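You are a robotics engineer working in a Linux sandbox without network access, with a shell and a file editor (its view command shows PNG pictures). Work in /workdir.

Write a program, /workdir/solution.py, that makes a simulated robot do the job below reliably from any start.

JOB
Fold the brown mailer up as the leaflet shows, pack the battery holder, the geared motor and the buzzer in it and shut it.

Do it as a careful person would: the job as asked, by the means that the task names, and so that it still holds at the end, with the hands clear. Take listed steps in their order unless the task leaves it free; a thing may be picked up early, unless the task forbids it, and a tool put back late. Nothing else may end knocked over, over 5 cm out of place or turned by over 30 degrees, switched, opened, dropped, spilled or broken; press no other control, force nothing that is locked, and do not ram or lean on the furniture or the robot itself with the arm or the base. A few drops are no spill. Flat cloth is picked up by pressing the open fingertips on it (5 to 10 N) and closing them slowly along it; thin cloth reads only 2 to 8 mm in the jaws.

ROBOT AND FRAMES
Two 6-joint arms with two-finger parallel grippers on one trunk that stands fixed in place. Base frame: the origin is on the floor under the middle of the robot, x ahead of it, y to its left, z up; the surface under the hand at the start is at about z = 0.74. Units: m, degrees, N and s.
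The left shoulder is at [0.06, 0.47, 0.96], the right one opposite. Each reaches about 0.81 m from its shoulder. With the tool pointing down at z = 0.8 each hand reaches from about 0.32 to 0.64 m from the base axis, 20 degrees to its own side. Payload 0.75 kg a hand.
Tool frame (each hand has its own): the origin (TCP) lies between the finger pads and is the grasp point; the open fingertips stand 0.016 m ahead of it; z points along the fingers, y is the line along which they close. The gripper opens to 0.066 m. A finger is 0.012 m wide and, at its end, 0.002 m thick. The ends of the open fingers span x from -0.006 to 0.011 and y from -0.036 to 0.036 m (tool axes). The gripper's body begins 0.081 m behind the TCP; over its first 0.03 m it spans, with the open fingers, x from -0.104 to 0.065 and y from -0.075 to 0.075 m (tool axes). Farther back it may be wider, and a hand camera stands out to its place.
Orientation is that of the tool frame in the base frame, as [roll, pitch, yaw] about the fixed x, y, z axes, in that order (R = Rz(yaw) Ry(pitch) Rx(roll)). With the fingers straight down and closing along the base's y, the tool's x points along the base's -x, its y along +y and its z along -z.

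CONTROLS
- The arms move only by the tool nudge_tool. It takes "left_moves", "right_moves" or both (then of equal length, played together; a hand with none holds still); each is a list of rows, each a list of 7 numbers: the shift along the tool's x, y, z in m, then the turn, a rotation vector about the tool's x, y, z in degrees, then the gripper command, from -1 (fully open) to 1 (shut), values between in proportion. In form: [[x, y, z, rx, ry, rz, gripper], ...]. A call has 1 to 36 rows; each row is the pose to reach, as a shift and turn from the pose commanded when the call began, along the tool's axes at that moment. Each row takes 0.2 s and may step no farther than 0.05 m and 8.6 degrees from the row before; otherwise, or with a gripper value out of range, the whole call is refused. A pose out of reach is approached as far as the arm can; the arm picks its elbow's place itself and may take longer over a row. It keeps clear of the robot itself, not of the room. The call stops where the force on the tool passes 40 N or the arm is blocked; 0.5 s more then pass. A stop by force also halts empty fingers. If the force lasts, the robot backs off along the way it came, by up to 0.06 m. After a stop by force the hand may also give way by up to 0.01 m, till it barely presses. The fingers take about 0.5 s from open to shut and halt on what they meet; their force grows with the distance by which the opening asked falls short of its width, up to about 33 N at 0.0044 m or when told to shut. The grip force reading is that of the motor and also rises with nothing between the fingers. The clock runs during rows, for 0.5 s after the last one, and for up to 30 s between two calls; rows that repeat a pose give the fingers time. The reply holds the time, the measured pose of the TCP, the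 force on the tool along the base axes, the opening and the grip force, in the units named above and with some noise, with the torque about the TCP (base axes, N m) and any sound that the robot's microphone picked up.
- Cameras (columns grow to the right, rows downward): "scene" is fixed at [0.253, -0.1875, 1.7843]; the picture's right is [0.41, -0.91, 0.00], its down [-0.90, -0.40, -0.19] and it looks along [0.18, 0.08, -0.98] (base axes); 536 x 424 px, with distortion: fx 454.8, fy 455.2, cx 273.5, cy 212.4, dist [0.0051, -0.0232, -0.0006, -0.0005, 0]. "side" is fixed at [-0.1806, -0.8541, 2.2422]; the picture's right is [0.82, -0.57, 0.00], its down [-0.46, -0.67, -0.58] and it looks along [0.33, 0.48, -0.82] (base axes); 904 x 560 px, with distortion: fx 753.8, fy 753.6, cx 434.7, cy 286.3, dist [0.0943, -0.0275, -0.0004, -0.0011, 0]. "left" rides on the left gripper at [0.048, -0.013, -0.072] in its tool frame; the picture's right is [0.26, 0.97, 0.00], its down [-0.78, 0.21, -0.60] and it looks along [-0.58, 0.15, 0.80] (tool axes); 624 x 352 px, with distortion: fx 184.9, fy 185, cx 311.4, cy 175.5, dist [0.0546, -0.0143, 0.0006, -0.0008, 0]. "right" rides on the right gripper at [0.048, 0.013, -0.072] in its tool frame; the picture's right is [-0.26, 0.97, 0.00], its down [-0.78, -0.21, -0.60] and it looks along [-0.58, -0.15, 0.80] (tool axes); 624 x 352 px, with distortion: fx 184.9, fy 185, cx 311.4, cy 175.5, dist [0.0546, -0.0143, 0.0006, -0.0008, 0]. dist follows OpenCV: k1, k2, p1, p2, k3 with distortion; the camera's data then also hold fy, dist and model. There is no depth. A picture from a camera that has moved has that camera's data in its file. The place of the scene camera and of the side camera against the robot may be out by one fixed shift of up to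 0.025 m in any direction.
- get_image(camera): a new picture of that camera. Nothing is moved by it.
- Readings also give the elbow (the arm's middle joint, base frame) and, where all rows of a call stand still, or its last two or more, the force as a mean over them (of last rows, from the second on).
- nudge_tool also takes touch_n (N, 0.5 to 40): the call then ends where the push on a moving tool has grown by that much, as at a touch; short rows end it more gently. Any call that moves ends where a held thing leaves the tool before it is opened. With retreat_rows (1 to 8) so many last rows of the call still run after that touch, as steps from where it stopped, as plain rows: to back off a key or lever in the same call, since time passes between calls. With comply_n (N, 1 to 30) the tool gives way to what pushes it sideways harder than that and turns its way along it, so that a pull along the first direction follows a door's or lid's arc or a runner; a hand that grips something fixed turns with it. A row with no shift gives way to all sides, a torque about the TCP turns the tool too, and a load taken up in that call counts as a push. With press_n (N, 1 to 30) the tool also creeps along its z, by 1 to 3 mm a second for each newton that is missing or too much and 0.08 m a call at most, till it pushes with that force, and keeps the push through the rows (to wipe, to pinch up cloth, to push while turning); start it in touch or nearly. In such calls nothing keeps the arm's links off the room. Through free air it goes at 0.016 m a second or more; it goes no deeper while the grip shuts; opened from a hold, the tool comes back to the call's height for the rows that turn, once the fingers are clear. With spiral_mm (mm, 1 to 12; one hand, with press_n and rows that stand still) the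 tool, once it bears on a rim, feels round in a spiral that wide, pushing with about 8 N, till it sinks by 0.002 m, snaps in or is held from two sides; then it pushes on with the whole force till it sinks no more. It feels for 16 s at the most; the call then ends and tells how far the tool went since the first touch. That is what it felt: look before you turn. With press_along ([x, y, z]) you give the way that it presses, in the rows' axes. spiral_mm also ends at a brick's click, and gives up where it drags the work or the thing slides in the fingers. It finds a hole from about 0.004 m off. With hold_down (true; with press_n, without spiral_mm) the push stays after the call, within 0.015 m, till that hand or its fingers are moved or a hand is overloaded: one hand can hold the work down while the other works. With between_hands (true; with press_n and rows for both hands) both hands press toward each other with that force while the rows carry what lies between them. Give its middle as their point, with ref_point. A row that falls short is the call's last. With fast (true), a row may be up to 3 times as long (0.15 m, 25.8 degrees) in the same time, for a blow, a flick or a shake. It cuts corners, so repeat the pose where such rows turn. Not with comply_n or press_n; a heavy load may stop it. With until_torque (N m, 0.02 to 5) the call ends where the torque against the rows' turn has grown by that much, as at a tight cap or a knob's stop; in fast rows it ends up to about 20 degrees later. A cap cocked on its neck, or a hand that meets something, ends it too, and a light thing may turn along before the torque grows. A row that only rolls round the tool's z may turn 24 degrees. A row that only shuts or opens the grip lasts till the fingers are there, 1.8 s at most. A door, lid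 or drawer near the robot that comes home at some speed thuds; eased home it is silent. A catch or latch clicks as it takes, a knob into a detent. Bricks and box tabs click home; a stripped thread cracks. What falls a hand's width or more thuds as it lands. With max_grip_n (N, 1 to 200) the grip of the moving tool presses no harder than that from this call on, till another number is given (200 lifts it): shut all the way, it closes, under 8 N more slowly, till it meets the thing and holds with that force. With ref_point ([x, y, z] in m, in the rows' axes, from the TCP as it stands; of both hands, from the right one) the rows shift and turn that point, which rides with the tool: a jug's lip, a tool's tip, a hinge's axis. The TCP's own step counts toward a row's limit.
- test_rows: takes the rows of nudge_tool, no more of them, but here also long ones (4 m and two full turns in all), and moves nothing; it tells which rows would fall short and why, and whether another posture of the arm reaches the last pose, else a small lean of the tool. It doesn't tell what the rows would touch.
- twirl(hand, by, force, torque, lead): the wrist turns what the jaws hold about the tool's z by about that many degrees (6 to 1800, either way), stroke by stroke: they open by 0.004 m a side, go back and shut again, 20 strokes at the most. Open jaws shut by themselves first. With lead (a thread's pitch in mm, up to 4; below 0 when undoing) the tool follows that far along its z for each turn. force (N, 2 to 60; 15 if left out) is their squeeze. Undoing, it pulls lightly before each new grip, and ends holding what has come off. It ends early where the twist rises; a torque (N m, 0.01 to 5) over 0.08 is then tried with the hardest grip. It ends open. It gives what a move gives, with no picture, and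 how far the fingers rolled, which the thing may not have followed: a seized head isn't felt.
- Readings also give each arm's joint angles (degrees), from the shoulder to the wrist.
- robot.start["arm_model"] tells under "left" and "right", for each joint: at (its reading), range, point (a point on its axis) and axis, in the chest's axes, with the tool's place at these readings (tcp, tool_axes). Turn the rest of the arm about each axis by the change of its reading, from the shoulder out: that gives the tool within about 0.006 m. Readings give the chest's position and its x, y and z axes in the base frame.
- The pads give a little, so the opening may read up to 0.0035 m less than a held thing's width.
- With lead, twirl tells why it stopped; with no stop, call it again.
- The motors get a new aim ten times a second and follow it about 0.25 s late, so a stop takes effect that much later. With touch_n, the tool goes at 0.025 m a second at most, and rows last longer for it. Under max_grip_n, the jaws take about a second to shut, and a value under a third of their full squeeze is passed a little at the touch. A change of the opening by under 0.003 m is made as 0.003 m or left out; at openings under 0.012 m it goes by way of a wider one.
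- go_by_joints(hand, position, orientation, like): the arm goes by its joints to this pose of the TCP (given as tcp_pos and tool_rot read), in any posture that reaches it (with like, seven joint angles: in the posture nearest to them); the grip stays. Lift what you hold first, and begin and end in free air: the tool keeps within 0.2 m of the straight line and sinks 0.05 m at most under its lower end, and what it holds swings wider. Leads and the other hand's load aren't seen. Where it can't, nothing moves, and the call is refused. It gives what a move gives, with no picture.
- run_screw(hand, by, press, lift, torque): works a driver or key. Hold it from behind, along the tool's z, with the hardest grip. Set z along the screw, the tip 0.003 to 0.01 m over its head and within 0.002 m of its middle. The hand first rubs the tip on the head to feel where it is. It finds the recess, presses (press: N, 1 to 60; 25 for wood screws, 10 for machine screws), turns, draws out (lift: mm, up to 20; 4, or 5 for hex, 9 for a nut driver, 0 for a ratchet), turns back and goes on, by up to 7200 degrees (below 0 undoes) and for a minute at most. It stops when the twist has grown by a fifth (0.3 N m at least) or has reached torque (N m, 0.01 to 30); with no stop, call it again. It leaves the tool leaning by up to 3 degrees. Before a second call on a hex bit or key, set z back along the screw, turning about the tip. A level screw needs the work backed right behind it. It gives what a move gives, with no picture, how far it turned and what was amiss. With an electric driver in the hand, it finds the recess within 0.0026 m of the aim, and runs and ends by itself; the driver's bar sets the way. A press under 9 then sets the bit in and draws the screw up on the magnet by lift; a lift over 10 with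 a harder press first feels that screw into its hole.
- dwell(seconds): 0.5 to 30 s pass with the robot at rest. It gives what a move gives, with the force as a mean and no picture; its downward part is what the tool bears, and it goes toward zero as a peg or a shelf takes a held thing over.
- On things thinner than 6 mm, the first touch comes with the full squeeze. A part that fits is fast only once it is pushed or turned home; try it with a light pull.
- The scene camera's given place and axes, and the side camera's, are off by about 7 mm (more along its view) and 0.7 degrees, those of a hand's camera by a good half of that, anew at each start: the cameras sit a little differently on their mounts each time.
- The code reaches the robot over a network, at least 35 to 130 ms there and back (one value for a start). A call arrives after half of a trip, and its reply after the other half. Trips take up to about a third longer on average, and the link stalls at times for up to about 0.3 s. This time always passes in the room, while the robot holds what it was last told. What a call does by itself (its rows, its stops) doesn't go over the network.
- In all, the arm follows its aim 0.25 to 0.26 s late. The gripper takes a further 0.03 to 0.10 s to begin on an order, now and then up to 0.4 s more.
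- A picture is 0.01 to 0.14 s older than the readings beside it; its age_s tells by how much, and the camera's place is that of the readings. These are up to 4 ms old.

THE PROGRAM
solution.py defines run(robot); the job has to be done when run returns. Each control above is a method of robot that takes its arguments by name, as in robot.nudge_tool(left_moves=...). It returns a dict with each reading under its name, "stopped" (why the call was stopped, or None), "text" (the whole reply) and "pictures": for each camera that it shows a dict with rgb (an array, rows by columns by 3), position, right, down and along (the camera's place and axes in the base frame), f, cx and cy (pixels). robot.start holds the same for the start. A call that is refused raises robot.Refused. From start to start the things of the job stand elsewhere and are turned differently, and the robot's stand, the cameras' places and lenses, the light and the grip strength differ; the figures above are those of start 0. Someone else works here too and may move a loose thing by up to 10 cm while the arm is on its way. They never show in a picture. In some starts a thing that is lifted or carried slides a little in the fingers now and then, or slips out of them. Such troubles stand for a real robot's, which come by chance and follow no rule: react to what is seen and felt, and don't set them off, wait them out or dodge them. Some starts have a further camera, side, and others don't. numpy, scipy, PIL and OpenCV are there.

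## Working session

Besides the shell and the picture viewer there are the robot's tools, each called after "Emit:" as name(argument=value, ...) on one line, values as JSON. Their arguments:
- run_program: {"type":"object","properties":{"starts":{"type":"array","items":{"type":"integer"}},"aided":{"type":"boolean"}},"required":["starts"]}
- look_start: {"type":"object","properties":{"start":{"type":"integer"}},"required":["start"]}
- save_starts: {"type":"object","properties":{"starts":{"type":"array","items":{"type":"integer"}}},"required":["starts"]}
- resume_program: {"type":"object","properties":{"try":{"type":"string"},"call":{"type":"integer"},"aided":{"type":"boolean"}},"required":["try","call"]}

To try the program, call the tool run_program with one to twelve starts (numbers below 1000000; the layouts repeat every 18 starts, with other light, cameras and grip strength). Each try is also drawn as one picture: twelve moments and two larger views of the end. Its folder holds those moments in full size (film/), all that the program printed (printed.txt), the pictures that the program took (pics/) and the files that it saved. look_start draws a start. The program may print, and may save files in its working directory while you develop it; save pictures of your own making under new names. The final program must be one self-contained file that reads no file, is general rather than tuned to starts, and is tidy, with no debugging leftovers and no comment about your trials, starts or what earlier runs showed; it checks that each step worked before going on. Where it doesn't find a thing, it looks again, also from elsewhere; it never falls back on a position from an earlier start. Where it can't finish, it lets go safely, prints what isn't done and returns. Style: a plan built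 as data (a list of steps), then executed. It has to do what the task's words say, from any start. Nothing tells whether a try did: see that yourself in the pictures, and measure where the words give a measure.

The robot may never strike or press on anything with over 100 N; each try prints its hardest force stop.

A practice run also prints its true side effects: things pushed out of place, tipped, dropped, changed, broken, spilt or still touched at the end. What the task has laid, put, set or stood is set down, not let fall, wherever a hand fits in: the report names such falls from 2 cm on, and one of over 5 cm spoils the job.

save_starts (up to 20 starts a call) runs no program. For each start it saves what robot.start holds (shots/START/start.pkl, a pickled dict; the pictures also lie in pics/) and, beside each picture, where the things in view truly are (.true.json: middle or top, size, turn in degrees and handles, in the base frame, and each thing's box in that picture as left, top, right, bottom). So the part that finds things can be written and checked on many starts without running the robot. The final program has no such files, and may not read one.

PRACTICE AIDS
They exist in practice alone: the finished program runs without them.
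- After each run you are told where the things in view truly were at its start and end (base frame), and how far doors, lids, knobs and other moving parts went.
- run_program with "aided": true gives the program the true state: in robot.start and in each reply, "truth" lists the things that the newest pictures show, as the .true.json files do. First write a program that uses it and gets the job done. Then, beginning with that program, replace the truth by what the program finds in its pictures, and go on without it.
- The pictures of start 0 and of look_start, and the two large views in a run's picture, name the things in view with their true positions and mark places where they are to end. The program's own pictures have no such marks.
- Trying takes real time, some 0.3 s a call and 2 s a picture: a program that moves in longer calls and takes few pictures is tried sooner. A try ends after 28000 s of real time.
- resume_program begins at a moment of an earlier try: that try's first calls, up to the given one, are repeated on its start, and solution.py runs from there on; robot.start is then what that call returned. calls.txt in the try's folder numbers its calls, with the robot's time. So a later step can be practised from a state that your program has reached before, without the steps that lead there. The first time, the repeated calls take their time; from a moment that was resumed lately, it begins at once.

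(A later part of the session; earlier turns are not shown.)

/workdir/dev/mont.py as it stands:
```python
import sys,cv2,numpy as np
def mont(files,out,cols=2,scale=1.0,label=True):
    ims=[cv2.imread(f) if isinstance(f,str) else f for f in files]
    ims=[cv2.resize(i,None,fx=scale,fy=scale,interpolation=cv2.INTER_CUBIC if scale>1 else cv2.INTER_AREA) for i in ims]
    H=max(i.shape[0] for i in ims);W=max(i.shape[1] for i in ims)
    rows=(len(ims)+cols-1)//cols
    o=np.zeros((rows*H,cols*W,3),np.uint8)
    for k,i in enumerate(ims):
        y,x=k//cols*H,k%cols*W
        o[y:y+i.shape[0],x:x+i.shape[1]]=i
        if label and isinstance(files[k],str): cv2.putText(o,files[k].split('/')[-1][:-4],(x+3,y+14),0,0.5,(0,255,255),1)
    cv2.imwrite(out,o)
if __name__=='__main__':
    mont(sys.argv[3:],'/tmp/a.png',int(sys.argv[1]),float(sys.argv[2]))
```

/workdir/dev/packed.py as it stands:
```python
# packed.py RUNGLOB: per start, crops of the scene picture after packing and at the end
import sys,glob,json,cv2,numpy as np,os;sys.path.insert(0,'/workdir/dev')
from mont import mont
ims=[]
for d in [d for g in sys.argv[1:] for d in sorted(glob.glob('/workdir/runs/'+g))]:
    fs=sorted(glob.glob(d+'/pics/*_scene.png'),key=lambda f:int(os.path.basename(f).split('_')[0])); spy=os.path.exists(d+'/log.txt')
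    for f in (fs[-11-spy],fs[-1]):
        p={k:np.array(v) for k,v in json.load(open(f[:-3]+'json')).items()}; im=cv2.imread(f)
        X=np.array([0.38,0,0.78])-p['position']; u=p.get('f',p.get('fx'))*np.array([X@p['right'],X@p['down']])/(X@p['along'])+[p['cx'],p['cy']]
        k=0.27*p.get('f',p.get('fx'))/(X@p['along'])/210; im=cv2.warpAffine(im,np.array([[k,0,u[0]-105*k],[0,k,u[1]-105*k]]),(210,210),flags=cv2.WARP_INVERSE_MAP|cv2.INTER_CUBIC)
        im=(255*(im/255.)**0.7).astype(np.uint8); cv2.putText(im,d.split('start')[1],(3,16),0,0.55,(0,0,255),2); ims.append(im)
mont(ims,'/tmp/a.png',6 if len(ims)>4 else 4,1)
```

Emit:
run_program(starts=[112,113,114,115,116,117,118,119,120,121,122,123])

```text
start 112: the program ran to its end; ended at 1274 s after 503 calls; force stops 0; side effects: none; picture: runs/078_start112/film.png
truly, at the start (base frame, m): brown mailer middle [0.419, 0.112, 0.741], turned -49.0 degrees; battery holder middle [0.301, 0.464, 0.749], turned -82.0 degrees; brown mailer inside top [0.422, 0.115, 0.743], turned -49.0 degrees; geared motor middle [0.551, -0.252, 0.749], turned 146.0 degrees; buzzer middle [0.479, -0.16, 0.748], turned -127.0 degrees; brown mailer left outer wall middle [0.332, 0.212, 0.741], turned to -0.0 degrees (shut 90.0, open 0.0); brown mailer left wall top middle [0.308, 0.241, 0.741], turned to 0.0 degrees (shut 90.0, open 0.0); brown mailer left back ear middle [0.409, 0.264, 0.741], turned to 0.0 degrees (shut 90.0, open 0.0); brown mailer right front ear middle [0.429, -0.039, 0.741], turned to -0.0 degrees (shut 90.0, open 0.0); brown mailer left inner wall middle [0.284, 0.268, 0.741], turned to 0.0 degrees (shut 90.0, open 0.0); brown mailer left front ear middle [0.271, 0.144, 0.741],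 turned to -0.0 degrees (shut 90.0, open 0.0); brown mailer back wall middle [0.49, 0.173, 0.741], turned to -0.0 degrees (shut 90.0, open 0.0); brown mailer front wall middle [0.349, 0.052, 0.741], turned to 0.0 degrees (shut 90.0, open 0.0); brown mailer left lid wing middle [0.485, 0.318, 0.741], turned to 0.0 degrees (shut 90.0, open 0.0); brown mailer lid middle [0.559, 0.233, 0.741], turned to -0.0 degrees (shut 90.0, open 0.0); brown mailer right outer wall middle [0.506, 0.012, 0.741], turned to -0.0 degrees (shut 90.0, open 0.0)
truly, at the end (base frame, m): brown mailer middle [0.411, 0.022, 0.741], turned -81.0 degrees; battery holder middle [0.399, 0.066, 0.752], turned -171.0 degrees; brown mailer inside top [0.415, 0.022, 0.743], turned -81.0 degrees; geared motor middle [0.41, -0.029, 0.752], turned -171.0 degrees; buzzer middle [0.407, 0.013, 0.751], turned 10.0 degrees
truly, parts that move: brown mailer left outer wall turns from 90 (shut) to 0 (open) degrees: -0 at the start, -0.1 to 90.4 on the way, 89.6 at the end; brown mailer left wall top turns from 90 (shut) to 0 (open) degrees: 0 at the start, 0 to 99.2 on the way, 90.5 at the end; brown mailer left back ear turns from 90 (shut) to 0 (open) degrees: 0 at the start, -13.4 to 152.8 on the way, 89.5 at the end; brown mailer right front ear turns from 90 (shut) to 0 (open) degrees: -0 at the start, -26.9 to 155.4 on the way, 89.5 at the end; brown mailer left inner wall turns from 90 (shut) to 0 (open) degrees: 0 at the start, 0 to 106.5 on the way, 88.9 at the end; brown mailer left front ear turns from 90 (shut) to 0 (open) degrees: -0 at the start, -26.9 to 163.6 on the way, 89.5 at the end; brown mailer back wall turns from 90 (shut) to 0 (open) degrees: -0 at the start, -0 to 101.8 on the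 way, 91.1 at the end; brown mailer front wall turns from 90 (shut) to 0 (open) degrees: 0 at the start, 0 to 146.1 on the way, 89.2 at the end
pack the geared motor: the geared motor lies awkwardly
The mailer is packed and shut.

start 113: the program ran to its end; ended at 1406 s after 539 calls; force stops 0; side effects: none; picture: runs/078_start113/film.png
truly, at the start (base frame, m): brown mailer middle [0.351, 0.044, 0.741], turned -70.0 degrees; battery holder middle [0.27, 0.313, 0.749], turned -135.0 degrees; brown mailer inside top [0.355, 0.045, 0.743], turned -70.0 degrees; geared motor middle [0.678, -0.191, 0.749], turned -45.0 degrees; buzzer middle [0.479, -0.227, 0.748], turned 157.0 degrees; brown mailer left outer wall middle [0.304, 0.168, 0.741], turned to -0.0 degrees (shut 90.0, open 0.0); brown mailer left wall top middle [0.291, 0.203, 0.741], turned to 0.0 degrees (shut 90.0, open 0.0); brown mailer left back ear middle [0.394, 0.189, 0.741], turned to 0.0 degrees (shut 90.0, open 0.0); brown mailer left front ear middle [0.223, 0.125, 0.741], turned to -0.0 degrees (shut 90.0, open 0.0); brown mailer left inner wall middle [0.279, 0.237, 0.741], turned to 0.0 degrees (shut 90.0, open 0.0); brown mailer back wall middle [0.438, 0.076, 0.741], turned to -0.0 degrees (shut 90.0, open 0.0); brown mailer front wall middle [0.264, 0.011, 0.741], turned to 0.0 degrees (shut 90.0, open 0.0); brown mailer left lid wing middle [0.485, 0.213, 0.741], turned to 0.0 degrees (shut 90.0, open 0.0); brown mailer lid middle [0.524, 0.108, 0.741], turned to -0.0 degrees (shut 90.0, open 0.0); brown mailer right front ear middle [0.307, -0.102, 0.741], turned to -0.0 degrees (shut 90.0, open 0.0); brown mailer right outer wall middle [0.397, -0.081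, 0.741], turned to -0.0 degrees (shut 90.0, open 0.0)
truly, at the end (base frame, m): brown mailer middle [0.365, -0.003, 0.741], turned -91.0 degrees; battery holder middle [0.363, 0.043, 0.752], turned 178.0 degrees; brown mailer inside top [0.369, -0.003, 0.743], turned -91.0 degrees; geared motor middle [0.367, -0.049, 0.752], turned -2.0 degrees; buzzer middle [0.364, -0.006, 0.751], turned 180.0 degrees
truly, parts that move: brown mailer left outer wall turns from 90 (shut) to 0 (open) degrees: -0 at the start, -0.1 to 90.4 on the way, 89.6 at the end; brown mailer left wall top turns from 90 (shut) to 0 (open) degrees: 0 at the start, 0 to 100 on the way, 91.9 at the end; brown mailer left back ear turns from 90 (shut) to 0 (open) degrees: 0 at the start, -12.7 to 153.2 on the way, 89.5 at the end; brown mailer left front ear turns from 90 (shut) to 0 (open) degrees: -0 at the start, -27.5 to 159.2 on the way, 89.5 at the end; brown mailer left inner wall turns from 90 (shut) to 0 (open) degrees: 0 at the start, -0.1 to 106.4 on the way, 87.5 at the end; brown mailer back wall turns from 90 (shut) to 0 (open) degrees: -0 at the start, -0 to 101.5 on the way, 91.1 at the end; brown mailer front wall turns from 90 (shut) to 0 (open) degrees: 0 at the start, 0 to 146.3 on the way, 89.3 at the end; brown mailer left lid wing turns from 90 (shut) to 0 (open) degrees: 0 at the start, 0 to 150.5 on the way, 90.1 at the end
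fold the right side and lock it: the tabs did not click home
The mailer is packed and shut.

start 114: the program ran to its end; ended at 1332 s after 490 calls; force stops 0; side effects: none; picture: runs/078_start114/film.png
truly, at the start (base frame, m): brown mailer middle [0.327, -0.151, 0.741], turned -98.0 degrees; battery holder middle [0.525, 0.182, 0.749], turned 152.0 degrees; brown mailer inside top [0.331, -0.151, 0.743], turned -98.0 degrees; geared motor middle [0.515, -0.427, 0.749], turned -128.0 degrees; buzzer middle [0.421, -0.444, 0.748], turned 82.0 degrees; brown mailer left front ear middle [0.253, -0.018, 0.741], turned to -0.0 degrees (shut 90.0, open 0.0); brown mailer left outer wall middle [0.346, -0.02, 0.741], turned to -0.0 degrees (shut 90.0, open 0.0); brown mailer left wall top middle [0.351, 0.017, 0.741], turned to 0.0 degrees (shut 90.0, open 0.0); brown mailer left inner wall middle [0.356, 0.054, 0.741], turned to 0.0 degrees (shut 90.0, open 0.0); brown mailer front wall middle [0.235, -0.138, 0.741], turned to -0.0 degrees (shut 90.0, open 0.0); brown mailer left back ear middle [0.435, -0.044, 0.741], turned to 0.0 degrees (shut 90.0, open 0.0); brown mailer back wall middle [0.419, -0.164, 0.741], turned to -0.0 degrees (shut 90.0, open 0.0); brown mailer left lid wing middle [0.526, -0.066, 0.741], turned to 0.0 degrees (shut 90.0, open 0.0); brown mailer right front ear middle [0.219, -0.258, 0.741], turned to -0.0 degrees (shut 90.0, open 0.0); brown mailer right outer wall middle [0.308, -0.282, 0.741], turned to -0.0 degrees (shut 90.0, open 0.0); brown mailer lid middle [0.509, -0.177, 0.741], turned to -0.0 degrees (shut 90.0, open 0.0)
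truly, at the end (base frame, m): brown mailer middle [0.38, -0.009, 0.741], turned -91.0 degrees; battery holder middle [0.378, 0.036, 0.752], turned -1.0 degrees; brown mailer inside top [0.384, -0.009, 0.743], turned -91.0 degrees; geared motor middle [0.383, -0.057, 0.752], turned 5.0 degrees; buzzer middle [0.373, -0.015, 0.751], turned -172.0 degrees
truly, parts that move: brown mailer left front ear turns from 90 (shut) to 0 (open) degrees: -0 at the start, -27.9 to 157.8 on the way, 89.5 at the end; brown mailer left outer wall turns from 90 (shut) to 0 (open) degrees: -0 at the start, -0.1 to 90.5 on the way, 89.6 at the end; brown mailer left wall top turns from 90 (shut) to 0 (open) degrees: 0 at the start, 0 to 100.2 on the way, 91.2 at the end; brown mailer left inner wall turns from 90 (shut) to 0 (open) degrees: 0 at the start, 0 to 106.6 on the way, 88.2 at the end; brown mailer front wall turns from 90 (shut) to 0 (open) degrees: -0 at the start, -0 to 146.8 on the way, 89.2 at the end; brown mailer left back ear turns from 90 (shut) to 0 (open) degrees: 0 at the start, -12.5 to 153.9 on the way, 89.5 at the end; brown mailer back wall turns from 90 (shut) to 0 (open) degrees: -0 at the start, -0.1 to 100.8 on the way, 91.1 at the end; brown mailer left lid wing turns from 90 (shut) to 0 (open) degrees: 0 at the start, 0 to 153 on the way, 91.6 at the end
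fold the right side and lock it: the tabs did not click home
The mailer is packed and shut.

start 115: the program ran to its end; ended at 1245 s after 480 calls; force stops 0; side effects: none; picture: runs/078_start115/film.png
truly, at the start (base frame, m): brown mailer middle [0.338, -0.105, 0.741], turned -65.0 degrees; battery holder middle [0.227, 0.262, 0.749], turned -156.0 degrees; brown mailer inside top [0.341, -0.104, 0.743], turned -65.0 degrees; geared motor middle [0.56, -0.345, 0.749], turned -164.0 degrees; buzzer middle [0.645, -0.169, 0.748], turned -100.0 degrees; brown mailer left back ear middle [0.369, 0.043, 0.741], turned to 0.0 degrees (shut 90.0, open 0.0); brown mailer left wall top middle [0.266, 0.049, 0.741], turned to 0.0 degrees (shut 90.0, open 0.0); brown mailer left inner wall middle [0.25, 0.082, 0.741], turned to 0.0 degrees (shut 90.0, open 0.0); brown mailer left outer wall middle [0.282, 0.015, 0.741], turned to -0.0 degrees (shut 90.0, open 0.0); brown mailer right outer wall middle [0.394, -0.225, 0.741], turned to -0.0 degrees (shut 90.0, open 0.0); brown mailer right front ear middle [0.306, -0.254, 0.741], turned to -0.0 degrees (shut 90.0, open 0.0); brown mailer left lid wing middle [0.457, 0.075, 0.741], turned to 0.0 degrees (shut 90.0, open 0.0); brown mailer right wall top middle [0.41, -0.259, 0.741], turned to 0.0 degrees (shut 90.0, open 0.0); brown mailer right inner wall middle [0.425, -0.292, 0.741], turned to 0.0 degrees (shut 90.0, open 0.0); brown mailer front wall middle [0.254, -0.145, 0.741], turned to 0.0 degrees (shut 90.0, open 0.0); brown mailer right back ear middle [0.472, -0.176, 0.741], turned to 0.0 degrees (shut 90.0, open 0.0)
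truly, at the end (base frame, m): brown mailer middle [0.366, -0.002, 0.741], turned -92.0 degrees; battery holder middle [0.361, 0.044, 0.752], turned 178.0 degrees; brown mailer inside top [0.37, -0.002, 0.743], turned -92.0 degrees; geared motor middle [0.363, -0.046, 0.752], turned -2.0 degrees; buzzer middle [0.361, -0.004, 0.751], turned -6.0 degrees
truly, parts that move: brown mailer left back ear turns from 90 (shut) to 0 (open) degrees: 0 at the start, -12.4 to 150.6 on the way, 89.5 at the end; brown mailer left wall top turns from 90 (shut) to 0 (open) degrees: 0 at the start, -0.1 to 100 on the way, 88.3 at the end; brown mailer left inner wall turns from 90 (shut) to 0 (open) degrees: 0 at the start, 0 to 107.8 on the way, 91.1 at the end; brown mailer left outer wall turns from 90 (shut) to 0 (open) degrees: -0 at the start, -0.1 to 90.4 on the way, 89.6 at the end; brown mailer right outer wall turns from 90 (shut) to 0 (open) degrees: -0 at the start, -0 to 90.5 on the way, 89.6 at the end; brown mailer right front ear turns from 90 (shut) to 0 (open) degrees: -0 at the start, -24.4 to 159.5 on the way, 89.5 at the end; brown mailer left lid wing turns from 90 (shut) to 0 (open) degrees: 0 at the start, 0 to 154 on the way, 92.2 at the end; brown mailer right wall top turns from 90 (shut) to 0 (open) degrees: 0 at the start, 0 to 98.7 on the way, 91.4 at the end
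The mailer is packed and shut.

start 116: the program ran to its end; ended at 1224 s after 459 calls; force stops 0; side effects: none; picture: runs/078_start116/film.png
truly, at the start (base frame, m): brown mailer middle [0.276, -0.107, 0.741], turned -81.0 degrees; battery holder middle [0.455, 0.23, 0.749], turned -111.0 degrees; brown mailer inside top [0.28, -0.106, 0.743], turned -81.0 degrees; geared motor middle [0.305, -0.426, 0.749], turned -49.0 degrees; buzzer middle [0.5, -0.326, 0.748], turned -13.0 degrees; brown mailer left outer wall middle [0.255, 0.024, 0.741], turned to -0.0 degrees (shut 90.0, open 0.0); brown mailer left back ear middle [0.347, 0.027, 0.741], turned to 0.0 degrees (shut 90.0, open 0.0); brown mailer left wall top middle [0.249, 0.061, 0.741], turned to 0.0 degrees (shut 90.0, open 0.0); brown mailer back wall middle [0.368, -0.092, 0.741], turned to -0.0 degrees (shut 90.0, open 0.0); brown mailer left inner wall middle [0.243, 0.097, 0.741], turned to 0.0 degrees (shut 90.0, open 0.0); brown mailer left front ear middle [0.166, -0.002, 0.741], turned to -0.0 degrees (shut 90.0, open 0.0); brown mailer right inner wall middle [0.309, -0.311, 0.741], turned to 0.0 degrees (shut 90.0, open 0.0); brown mailer right wall top middle [0.303, -0.275, 0.741], turned to 0.0 degrees (shut 90.0, open 0.0); brown mailer front wall middle [0.185, -0.122, 0.741], turned to 0.0 degrees (shut 90.0, open 0.0); brown mailer left lid wing middle [0.441, 0.033, 0.741], turned to 0.0 degrees (shut 90.0, open 0.0); brown mailer right outer wall middle [0.297, -0.238, 0.741], turned to -0.0 degrees (shut 90.0, open 0.0)
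truly, at the end (base frame, m): brown mailer middle [0.376, -0.003, 0.741], turned -90.0 degrees; battery holder middle [0.373, 0.039, 0.752], turned -179.0 degrees; brown mailer inside top [0.38, -0.003, 0.743], turned -90.0 degrees; geared motor middle [0.377, -0.059, 0.752], turned 6.0 degrees; buzzer middle [0.371, -0.015, 0.751], turned 7.0 degrees
truly, parts that move: brown mailer left outer wall turns from 90 (shut) to 0 (open) degrees: -0 at the start, -0 to 90.5 on the way, 89.6 at the end; brown mailer left back ear turns from 90 (shut) to 0 (open) degrees: 0 at the start, -12.8 to 152.2 on the way, 89.5 at the end; brown mailer left wall top turns from 90 (shut) to 0 (open) degrees: 0 at the start, 0 to 99.3 on the way, 89.2 at the end; brown mailer back wall turns from 90 (shut) to 0 (open) degrees: -0 at the start, -0 to 101 on the way, 91.1 at the end; brown mailer left inner wall turns from 90 (shut) to 0 (open) degrees: 0 at the start, 0 to 106.1 on the way, 90.1 at the end; brown mailer left front ear turns from 90 (shut) to 0 (open) degrees: -0 at the start, -16.6 to 159.1 on the way, 89.5 at the end; brown mailer right inner wall turns from 90 (shut) to 0 (open) degrees: 0 at the start, 0 to 109.1 on the way, 87.4 at the end; brown mailer right wall top turns from 90 (shut) to 0 (open) degrees: 0 at the start, 0 to 99 on the way, 92 at the end
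The mailer is packed and shut.

start 117: the program ran to its end; ended at 1416 s after 553 calls; force stops 0; side effects: none; picture: runs/078_start117/film.png
truly, at the start (base frame, m): brown mailer middle [0.317, -0.12, 0.741], turned -50.0 degrees; battery holder middle [0.253, 0.386, 0.749], turned -73.0 degrees; brown mailer inside top [0.32, -0.117, 0.743], turned -50.0 degrees; geared motor middle [0.357, -0.372, 0.749], turned -142.0 degrees; buzzer middle [0.256, -0.415, 0.748], turned 118.0 degrees; brown mailer left back ear middle [0.31, 0.032, 0.741], turned to 0.0 degrees (shut 90.0, open 0.0); brown mailer left lid wing middle [0.387, 0.085, 0.741], turned to 0.0 degrees (shut 90.0, open 0.0); brown mailer back wall middle [0.388, -0.06, 0.741], turned to -0.0 degrees (shut 90.0, open 0.0); brown mailer lid middle [0.458, -0.002, 0.741], turned to -0.0 degrees (shut 90.0, open 0.0); brown mailer left outer wall middle [0.232, -0.018, 0.741], turned to -0.0 degrees (shut 90.0, open 0.0); brown mailer left wall top middle [0.208, 0.011, 0.741], turned to 0.0 degrees (shut 90.0, open 0.0); brown mailer left inner wall middle [0.185, 0.039, 0.741], turned to 0.0 degrees (shut 90.0, open 0.0); brown mailer tuck flap middle [0.526, 0.054, 0.741], turned to -0.0 degrees (shut 90.0, open 0.0); brown mailer right inner wall middle [0.449, -0.278, 0.741], turned to 0.0 degrees (shut 90.0, open 0.0); brown mailer right wall top middle [0.425, -0.25, 0.741], turned to 0.0 degrees (shut 90.0, open 0.0); brown mailer right back ear middle [0.465, -0.154, 0.741], turned to 0.0 degrees (shut 90.0, open 0.0)
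truly, at the end (base frame, m): brown mailer middle [0.366, -0.001, 0.741], turned -90.0 degrees; battery holder middle [0.357, 0.042, 0.752], turned 178.0 degrees; brown mailer inside top [0.37, -0.001, 0.743], turned -90.0 degrees; geared motor middle [0.369, -0.052, 0.752], turned -2.0 degrees; buzzer middle [0.363, -0.01, 0.751], turned -171.0 degrees
truly, parts that move: brown mailer left back ear turns from 90 (shut) to 0 (open) degrees: 0 at the start, -12.8 to 152 on the way, 89.5 at the end; brown mailer left lid wing turns from 90 (shut) to 0 (open) degrees: 0 at the start, 0 to 157.4 on the way, 94.3 at the end; brown mailer back wall turns from 90 (shut) to 0 (open) degrees: -0 at the start, -0 to 102 on the way, 91.1 at the end; brown mailer lid turns from 90 (shut) to 0 (open) degrees: -0 at the start, -3.2 to 91.2 on the way, 91.2 at the end; brown mailer left outer wall turns from 90 (shut) to 0 (open) degrees: -0 at the start, -0 to 90.4 on the way, 89.6 at the end; brown mailer left wall top turns from 90 (shut) to 0 (open) degrees: 0 at the start, 0 to 99.9 on the way, 92.7 at the end; brown mailer left inner wall turns from 90 (shut) to 0 (open) degrees: 0 at the start, 0 to 105.5 on the way, 86.7 at the end; brown mailer tuck flap turns from 90 (shut) to 0 (open) degrees: -0 at the start, -0 to 118.3 on the way, 88.4 at the end
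pack the geared motor: the right hand is empty
The mailer is packed and shut.

start 118: the program ran to its end; ended at 1351 s after 522 calls; force stops 0; side effects: none; picture: runs/078_start118/film.png
truly, at the start (base frame, m): brown mailer middle [0.271, -0.103, 0.741], turned -106.0 degrees; battery holder middle [0.497, 0.196, 0.749], turned 117.0 degrees; brown mailer inside top [0.275, -0.104, 0.743], turned -106.0 degrees; geared motor middle [0.366, -0.358, 0.749], turned 90.0 degrees; buzzer middle [0.39, -0.477, 0.748], turned -109.0 degrees; brown mailer left outer wall middle [0.308, 0.024, 0.741], turned to -0.0 degrees (shut 90.0, open 0.0); brown mailer left wall top middle [0.319, 0.06, 0.741], turned to 0.0 degrees (shut 90.0, open 0.0); brown mailer left back ear middle [0.393, -0.012, 0.741], turned to 0.0 degrees (shut 90.0, open 0.0); brown mailer left inner wall middle [0.329, 0.095, 0.741], turned to 0.0 degrees (shut 90.0, open 0.0); brown mailer left front ear middle [0.217, 0.039, 0.741], turned to -0.0 degrees (shut 90.0, open 0.0); brown mailer left lid wing middle [0.48, -0.047, 0.741], turned to 0.0 degrees (shut 90.0, open 0.0); brown mailer back wall middle [0.361, -0.129, 0.741], turned to -0.0 degrees (shut 90.0, open 0.0); brown mailer front wall middle [0.182, -0.077, 0.741], turned to 0.0 degrees (shut 90.0, open 0.0); brown mailer lid middle [0.448, -0.155, 0.741], turned to -0.0 degrees (shut 90.0, open 0.0); brown mailer right lid wing middle [0.417, -0.262, 0.741], turned to 0.0 degrees (shut 90.0, open 0.0); brown mailer right inner wall middle [0.214, -0.301, 0.741], turned to 0.0 degrees (shut 90.0, open 0.0)
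truly, at the end (base frame, m): brown mailer middle [0.364, -0.002, 0.741], turned -91.0 degrees; battery holder middle [0.361, 0.041, 0.752], turned -4.0 degrees; brown mailer inside top [0.368, -0.002, 0.743], turned -91.0 degrees; geared motor middle [0.353, -0.053, 0.752], turned 178.0 degrees; buzzer middle [0.36, -0.013, 0.751], turned 0.0 degrees
truly, parts that move: brown mailer left outer wall turns from 90 (shut) to 0 (open) degrees: -0 at the start, -0.2 to 90.5 on the way, 89.6 at the end; brown mailer left wall top turns from 90 (shut) to 0 (open) degrees: 0 at the start, 0 to 99.1 on the way, 92.9 at the end; brown mailer left back ear turns from 90 (shut) to 0 (open) degrees: 0 at the start, -13 to 153.7 on the way, 89.5 at the end; brown mailer left inner wall turns from 90 (shut) to 0 (open) degrees: 0 at the start, 0 to 109.5 on the way, 86.4 at the end; brown mailer left front ear turns from 90 (shut) to 0 (open) degrees: -0 at the start, -27.9 to 164.4 on the way, 89.5 at the end; brown mailer left lid wing turns from 90 (shut) to 0 (open) degrees: 0 at the start, 0 to 156.3 on the way, 93.6 at the end; brown mailer back wall turns from 90 (shut) to 0 (open) degrees: -0 at the start, -0.2 to 100.6 on the way, 91.1 at the end; brown mailer front wall turns from 90 (shut) to 0 (open) degrees: 0 at the start, 0 to 146.9 on the way, 89.2 at the end
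The mailer is packed and shut.

start 119: the program ran to its end; ended at 1196 s after 460 calls; force stops 0; side effects: none; picture: runs/078_start119/film.png
truly, at the start (base frame, m): brown mailer middle [0.316, -0.016, 0.741], turned -108.0 degrees; battery holder middle [0.274, 0.261, 0.749], turned -117.0 degrees; brown mailer inside top [0.319, -0.017, 0.743], turned -108.0 degrees; geared motor middle [0.4, -0.482, 0.749], turned 80.0 degrees; buzzer middle [0.298, -0.392, 0.748], turned 138.0 degrees; brown mailer back wall middle [0.404, -0.045, 0.741], turned to -0.0 degrees (shut 90.0, open 0.0); brown mailer left outer wall middle [0.357, 0.11, 0.741], turned to -0.0 degrees (shut 90.0, open 0.0); brown mailer left back ear middle [0.441, 0.07, 0.741], turned to 0.0 degrees (shut 90.0, open 0.0); brown mailer front wall middle [0.228, 0.013, 0.741], turned to 0.0 degrees (shut 90.0, open 0.0); brown mailer right inner wall middle [0.25, -0.212, 0.741], turned to 0.0 degrees (shut 90.0, open 0.0); brown mailer left wall top middle [0.369, 0.145, 0.741], turned to 0.0 degrees (shut 90.0, open 0.0); brown mailer left front ear middle [0.267, 0.128, 0.741], turned to -0.0 degrees (shut 90.0, open 0.0); brown mailer right wall top middle [0.262, -0.177, 0.741], turned to 0.0 degrees (shut 90.0, open 0.0); brown mailer right back ear middle [0.364, -0.16, 0.741], turned to 0.0 degrees (shut 90.0, open 0.0); brown mailer lid middle [0.491, -0.074, 0.741], turned to -0.0 degrees (shut 90.0, open 0.0); brown mailer left inner wall middle [0.381, 0.18, 0.741], turned to 0.0 degrees (shut 90.0, open 0.0)
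truly, at the end (base frame, m): brown mailer middle [0.368, 0.0, 0.741], turned -90.0 degrees; battery holder middle [0.367, 0.045, 0.752], turned -179.0 degrees; brown mailer inside top [0.372, 0.0, 0.743], turned -90.0 degrees; geared motor middle [0.359, -0.048, 0.752], turned -179.0 degrees; buzzer middle [0.364, -0.008, 0.751], turned 180.0 degrees
truly, parts that move: brown mailer back wall turns from 90 (shut) to 0 (open) degrees: -0 at the start, -0.1 to 101.9 on the way, 91.1 at the end; brown mailer left outer wall turns from 90 (shut) to 0 (open) degrees: -0 at the start, -0.2 to 90.4 on the way, 89.6 at the end; brown mailer left back ear turns from 90 (shut) to 0 (open) degrees: 0 at the start, -12.5 to 151.7 on the way, 89.5 at the end; brown mailer front wall turns from 90 (shut) to 0 (open) degrees: 0 at the start, 0 to 144 on the way, 89.2 at the end; brown mailer right inner wall turns from 90 (shut) to 0 (open) degrees: 0 at the start, 0 to 108.6 on the way, 89.9 at the end; brown mailer left wall top turns from 90 (shut) to 0 (open) degrees: 0 at the start, 0 to 100 on the way, 86.6 at the end; brown mailer left front ear turns from 90 (shut) to 0 (open) degrees: -0 at the start, -21.1 to 156.3 on the way, 89.5 at the end; brown mailer right wall top turns from 90 (shut) to 0 (open) degrees: 0 at the start, 0 to 100.1 on the way, 89.5 at the end
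The mailer is packed and shut.

start 120: the program ran to its end; ended at 1241 s after 488 calls; force stops 0; side effects: none; picture: runs/078_start120/film.png
truly, at the start (base frame, m): brown mailer middle [0.302, 0.067, 0.741], turned -85.0 degrees; battery holder middle [0.301, 0.384, 0.749], turned 57.0 degrees; brown mailer inside top [0.306, 0.067, 0.743], turned -85.0 degrees; geared motor middle [0.465, -0.289, 0.749], turned 116.0 degrees; buzzer middle [0.392, -0.22, 0.748], turned 49.0 degrees; brown mailer left back ear middle [0.383, 0.195, 0.741], turned to 0.0 degrees (shut 90.0, open 0.0); brown mailer right inner wall middle [0.319, -0.139, 0.741], turned to 0.0 degrees (shut 90.0, open 0.0); brown mailer right wall top middle [0.316, -0.102, 0.741], turned to 0.0 degrees (shut 90.0, open 0.0); brown mailer left outer wall middle [0.29, 0.199, 0.741], turned to -0.0 degrees (shut 90.0, open 0.0); brown mailer left wall top middle [0.287, 0.236, 0.741], turned to 0.0 degrees (shut 90.0, open 0.0); brown mailer right outer wall middle [0.313, -0.065, 0.741], turned to -0.0 degrees (shut 90.0, open 0.0); brown mailer left lid wing middle [0.476, 0.194, 0.741], turned to 0.0 degrees (shut 90.0, open 0.0); brown mailer left inner wall middle [0.284, 0.273, 0.741], turned to 0.0 degrees (shut 90.0, open 0.0); brown mailer back wall middle [0.394, 0.075, 0.741], turned to -0.0 degrees (shut 90.0, open 0.0); brown mailer right back ear middle [0.403, -0.046, 0.741], turned to 0.0 degrees (shut 90.0, open 0.0); brown mailer right front ear middle [0.22, -0.062, 0.741], turned to -0.0 degrees (shut 90.0, open 0.0)
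truly, at the end (base frame, m): brown mailer middle [0.369, 0.0, 0.741], turned -90.0 degrees; battery holder middle [0.371, 0.046, 0.752], turned -1.0 degrees; brown mailer inside top [0.373, 0.0, 0.743], turned -90.0 degrees; geared motor middle [0.363, -0.049, 0.752], turned 179.0 degrees; buzzer middle [0.363, -0.007, 0.751], turned -179.0 degrees
truly, parts that move: brown mailer left back ear turns from 90 (shut) to 0 (open) degrees: 0 at the start, -12.2 to 149 on the way, 89.5 at the end; brown mailer right inner wall turns from 90 (shut) to 0 (open) degrees: 0 at the start, 0 to 112.1 on the way, 86.5 at the end; brown mailer right wall top turns from 90 (shut) to 0 (open) degrees: 0 at the start, 0 to 98.2 on the way, 92.9 at the end; brown mailer left outer wall turns from 90 (shut) to 0 (open) degrees: -0 at the start, -0 to 90.4 on the way, 89.6 at the end; brown mailer left wall top turns from 90 (shut) to 0 (open) degrees: 0 at the start, 0 to 99.9 on the way, 93.9 at the end; brown mailer right outer wall turns from 90 (shut) to 0 (open) degrees: -0 at the start, -0.1 to 90.4 on the way, 89.6 at the end; brown mailer left lid wing turns from 90 (shut) to 0 (open) degrees: 0 at the start, 0 to 154.6 on the way, 92.5 at the end; brown mailer left inner wall turns from 90 (shut) to 0 (open) degrees: 0 at the start, -0.2 to 105.8 on the way, 85.5 at the end
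pack the geared motor: the geared motor lies awkwardly
The mailer is packed and shut.

start 121: the program ran to its end; ended at 1177 s after 433 calls; force stops 0; side effects: none; picture: runs/078_start121/film.png
truly, at the start (base frame, m): brown mailer middle [0.346, -0.171, 0.741], turned -101.0 degrees; battery holder middle [0.509, 0.198, 0.749], turned 169.0 degrees; brown mailer inside top [0.35, -0.172, 0.743], turned -101.0 degrees; geared motor middle [0.469, -0.433, 0.749], turned 79.0 degrees; buzzer middle [0.387, -0.52, 0.748], turned 97.0 degrees; brown mailer left front ear middle [0.28, -0.034, 0.741], turned to -0.0 degrees (shut 90.0, open 0.0); brown mailer right inner wall middle [0.306, -0.374, 0.741], turned to 0.0 degrees (shut 90.0, open 0.0); brown mailer right wall top middle [0.313, -0.337, 0.741], turned to 0.0 degrees (shut 90.0, open 0.0); brown mailer right outer wall middle [0.32, -0.301, 0.741], turned to -0.0 degrees (shut 90.0, open 0.0); brown mailer left wall top middle [0.38, -0.004, 0.741], turned to 0.0 degrees (shut 90.0, open 0.0); brown mailer left outer wall middle [0.372, -0.041, 0.741], turned to -0.0 degrees (shut 90.0, open 0.0); brown mailer left inner wall middle [0.387, 0.032, 0.741], turned to 0.0 degrees (shut 90.0, open 0.0); brown mailer right back ear middle [0.412, -0.308, 0.741], turned to 0.0 degrees (shut 90.0, open 0.0); brown mailer right front ear middle [0.233, -0.272, 0.741], turned to -0.0 degrees (shut 90.0, open 0.0); brown mailer front wall middle [0.255, -0.153, 0.741], turned to 0.0 degrees (shut 90.0, open 0.0); brown mailer left back ear middle [0.46, -0.07, 0.741], turned to 0.0 degrees (shut 90.0, open 0.0)
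truly, at the end (base frame, m): brown mailer middle [0.376, -0.004, 0.741], turned -90.0 degrees; battery holder middle [0.37, 0.042, 0.752], turned -1.0 degrees; brown mailer inside top [0.38, -0.004, 0.743], turned -90.0 degrees; geared motor middle [0.367, -0.052, 0.752], turned -177.0 degrees; buzzer middle [0.37, -0.012, 0.751], turned -178.0 degrees
truly, parts that move: brown mailer left front ear turns from 90 (shut) to 0 (open) degrees: -0 at the start, -27.9 to 161.4 on the way, 89.5 at the end; brown mailer right inner wall turns from 90 (shut) to 0 (open) degrees: 0 at the start, 0 to 102.8 on the way, 84.7 at the end; brown mailer right wall top turns from 90 (shut) to 0 (open) degrees: 0 at the start, 0 to 99.7 on the way, 94.6 at the end; brown mailer right outer wall turns from 90 (shut) to 0 (open) degrees: -0 at the start, -0.4 to 90.4 on the way, 89.6 at the end; brown mailer left wall top turns from 90 (shut) to 0 (open) degrees: 0 at the start, 0 to 99.2 on the way, 94.7 at the end; brown mailer left outer wall turns from 90 (shut) to 0 (open) degrees: -0 at the start, -0.1 to 90.4 on the way, 89.6 at the end; brown mailer left inner wall turns from 90 (shut) to 0 (open) degrees: 0 at the start, 0 to 104.8 on the way, 84.7 at the end; brown mailer right back ear turns from 90 (shut) to 0 (open) degrees: 0 at the start, -13.5 to 150.7 on the way, 89.5 at the end
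The mailer is packed and shut.

start 122: the program ran to its end; ended at 1223 s after 465 calls; force stops 0; side effects: none; picture: runs/078_start122/film.png
truly, at the start (base frame, m): brown mailer middle [0.309, -0.025, 0.741], turned -104.0 degrees; battery holder middle [0.396, 0.338, 0.749], turned 33.0 degrees; brown mailer inside top [0.313, -0.026, 0.743], turned -104.0 degrees; geared motor middle [0.352, -0.459, 0.749], turned 122.0 degrees; buzzer middle [0.489, -0.262, 0.748], turned 80.0 degrees; brown mailer right lid wing middle [0.461, -0.179, 0.741], turned to 0.0 degrees (shut 90.0, open 0.0); brown mailer right back ear middle [0.368, -0.165, 0.741], turned to 0.0 degrees (shut 90.0, open 0.0); brown mailer front wall middle [0.219, -0.002, 0.741], turned to 0.0 degrees (shut 90.0, open 0.0); brown mailer left outer wall middle [0.341, 0.104, 0.741], turned to -0.0 degrees (shut 90.0, open 0.0); brown mailer left front ear middle [0.25, 0.115, 0.741], turned to -0.0 degrees (shut 90.0, open 0.0); brown mailer right inner wall middle [0.259, -0.225, 0.741], turned to 0.0 degrees (shut 90.0, open 0.0); brown mailer right wall top middle [0.268, -0.189, 0.741], turned to 0.0 degrees (shut 90.0, open 0.0); brown mailer right outer wall middle [0.277, -0.153, 0.741], turned to -0.0 degrees (shut 90.0, open 0.0); brown mailer left wall top middle [0.35, 0.14, 0.741], turned to 0.0 degrees (shut 90.0, open 0.0); brown mailer back wall middle [0.399, -0.047, 0.741], turned to -0.0 degrees (shut 90.0, open 0.0); brown mailer left back ear middle [0.428, 0.071, 0.741], turned to 0.0 degrees (shut 90.0, open 0.0)
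truly, at the end (base frame, m): brown mailer middle [0.383, -0.003, 0.741], turned -90.0 degrees; battery holder middle [0.382, 0.043, 0.752], turned -1.0 degrees; brown mailer inside top [0.387, -0.003, 0.743], turned -90.0 degrees; geared motor middle [0.38, -0.059, 0.752], turned -179.0 degrees; buzzer middle [0.379, -0.019, 0.751], turned -171.0 degrees
truly, parts that move: brown mailer right lid wing turns from 90 (shut) to 0 (open) degrees: 0 at the start, 0 to 155.9 on the way, 93.3 at the end; brown mailer right back ear turns from 90 (shut) to 0 (open) degrees: 0 at the start, -14.1 to 149 on the way, 89.5 at the end; brown mailer front wall turns from 90 (shut) to 0 (open) degrees: 0 at the start, 0 to 144.9 on the way, 89.2 at the end; brown mailer left outer wall turns from 90 (shut) to 0 (open) degrees: -0 at the start, -0 to 90.4 on the way, 89.6 at the end; brown mailer left front ear turns from 90 (shut) to 0 (open) degrees: -0 at the start, -23.6 to 158.8 on the way, 89.5 at the end; brown mailer right inner wall turns from 90 (shut) to 0 (open) degrees: 0 at the start, 0 to 108.5 on the way, 85.6 at the end; brown mailer right wall top turns from 90 (shut) to 0 (open) degrees: 0 at the start, 0 to 99.8 on the way, 93.8 at the end; brown mailer right outer wall turns from 90 (shut) to 0 (open) degrees: -0 at the start, -3.4 to 90.5 on the way, 89.6 at the end
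The mailer is packed and shut.

start 123: the program ran to its end; ended at 1239 s after 462 calls; force stops 0; side effects: none; picture: runs/078_start123/film.png
truly, at the start (base frame, m): brown mailer middle [0.344, 0.047, 0.741], turned -45.0 degrees; battery holder middle [0.252, 0.407, 0.749], turned -169.0 degrees; brown mailer inside top [0.347, 0.05, 0.743], turned -45.0 degrees; geared motor middle [0.602, -0.047, 0.749], turned -83.0 degrees; buzzer middle [0.614, -0.194, 0.748], turned -165.0 degrees; brown mailer left lid wing middle [0.393, 0.257, 0.741], turned to 0.0 degrees (shut 90.0, open 0.0); brown mailer tuck flap middle [0.535, 0.241, 0.741], turned to -0.0 degrees (shut 90.0, open 0.0); brown mailer lid middle [0.473, 0.178, 0.741], turned to -0.0 degrees (shut 90.0, open 0.0); brown mailer left back ear middle [0.322, 0.197, 0.741], turned to 0.0 degrees (shut 90.0, open 0.0); brown mailer back wall middle [0.409, 0.113, 0.741], turned to -0.0 degrees (shut 90.0, open 0.0); brown mailer left outer wall middle [0.249, 0.14, 0.741], turned to -0.0 degrees (shut 90.0, open 0.0); leaflet middle [0.739, 0.301, 0.873], turned -63.0 degrees; brown mailer right lid wing middle [0.553, 0.1, 0.741], turned to 0.0 degrees (shut 90.0, open 0.0); brown mailer left wall top middle [0.223, 0.166, 0.741], turned to 0.0 degrees (shut 90.0, open 0.0); brown mailer left inner wall middle [0.197, 0.192, 0.741], turned to 0.0 degrees (shut 90.0, open 0.0); brown mailer right back ear middle [0.495, 0.027, 0.741], turned to 0.0 degrees (shut 90.0, open 0.0)
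truly, at the end (base frame, m): brown mailer middle [0.374, -0.01, 0.741], turned -91.0 degrees; battery holder middle [0.367, 0.038, 0.752], turned -2.0 degrees; brown mailer inside top [0.378, -0.01, 0.743], turned -91.0 degrees; geared motor middle [0.374, -0.053, 0.752], turned -1.0 degrees; buzzer middle [0.369, -0.013, 0.751], turned -6.0 degrees
truly, parts that move: brown mailer left lid wing turns from 90 (shut) to 0 (open) degrees: 0 at the start, 0 to 149.8 on the way, 89.6 at the end; brown mailer tuck flap turns from 90 (shut) to 0 (open) degrees: -0 at the start, -0 to 118.2 on the way, 88.4 at the end; brown mailer lid turns from 90 (shut) to 0 (open) degrees: -0 at the start, -4.7 to 91.2 on the way, 91.2 at the end; brown mailer left back ear turns from 90 (shut) to 0 (open) degrees: 0 at the start, -11.3 to 149.7 on the way, 89.5 at the end; brown mailer back wall turns from 90 (shut) to 0 (open) degrees: -0 at the start, -0 to 101 on the way, 91.1 at the end; brown mailer left outer wall turns from 90 (shut) to 0 (open) degrees: -0 at the start, -0.1 to 90.4 on the way, 89.6 at the end; brown mailer right lid wing turns from 90 (shut) to 0 (open) degrees: 0 at the start, 0 to 154.1 on the way, 92.1 at the end; brown mailer left wall top turns from 90 (shut) to 0 (open) degrees: 0 at the start, 0 to 99.3 on the way, 90 at the end
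The mailer is packed and shut.
```

```bash
cd /workdir && python3 dev/packed.py '078_*'
```

```text
(no output)
```

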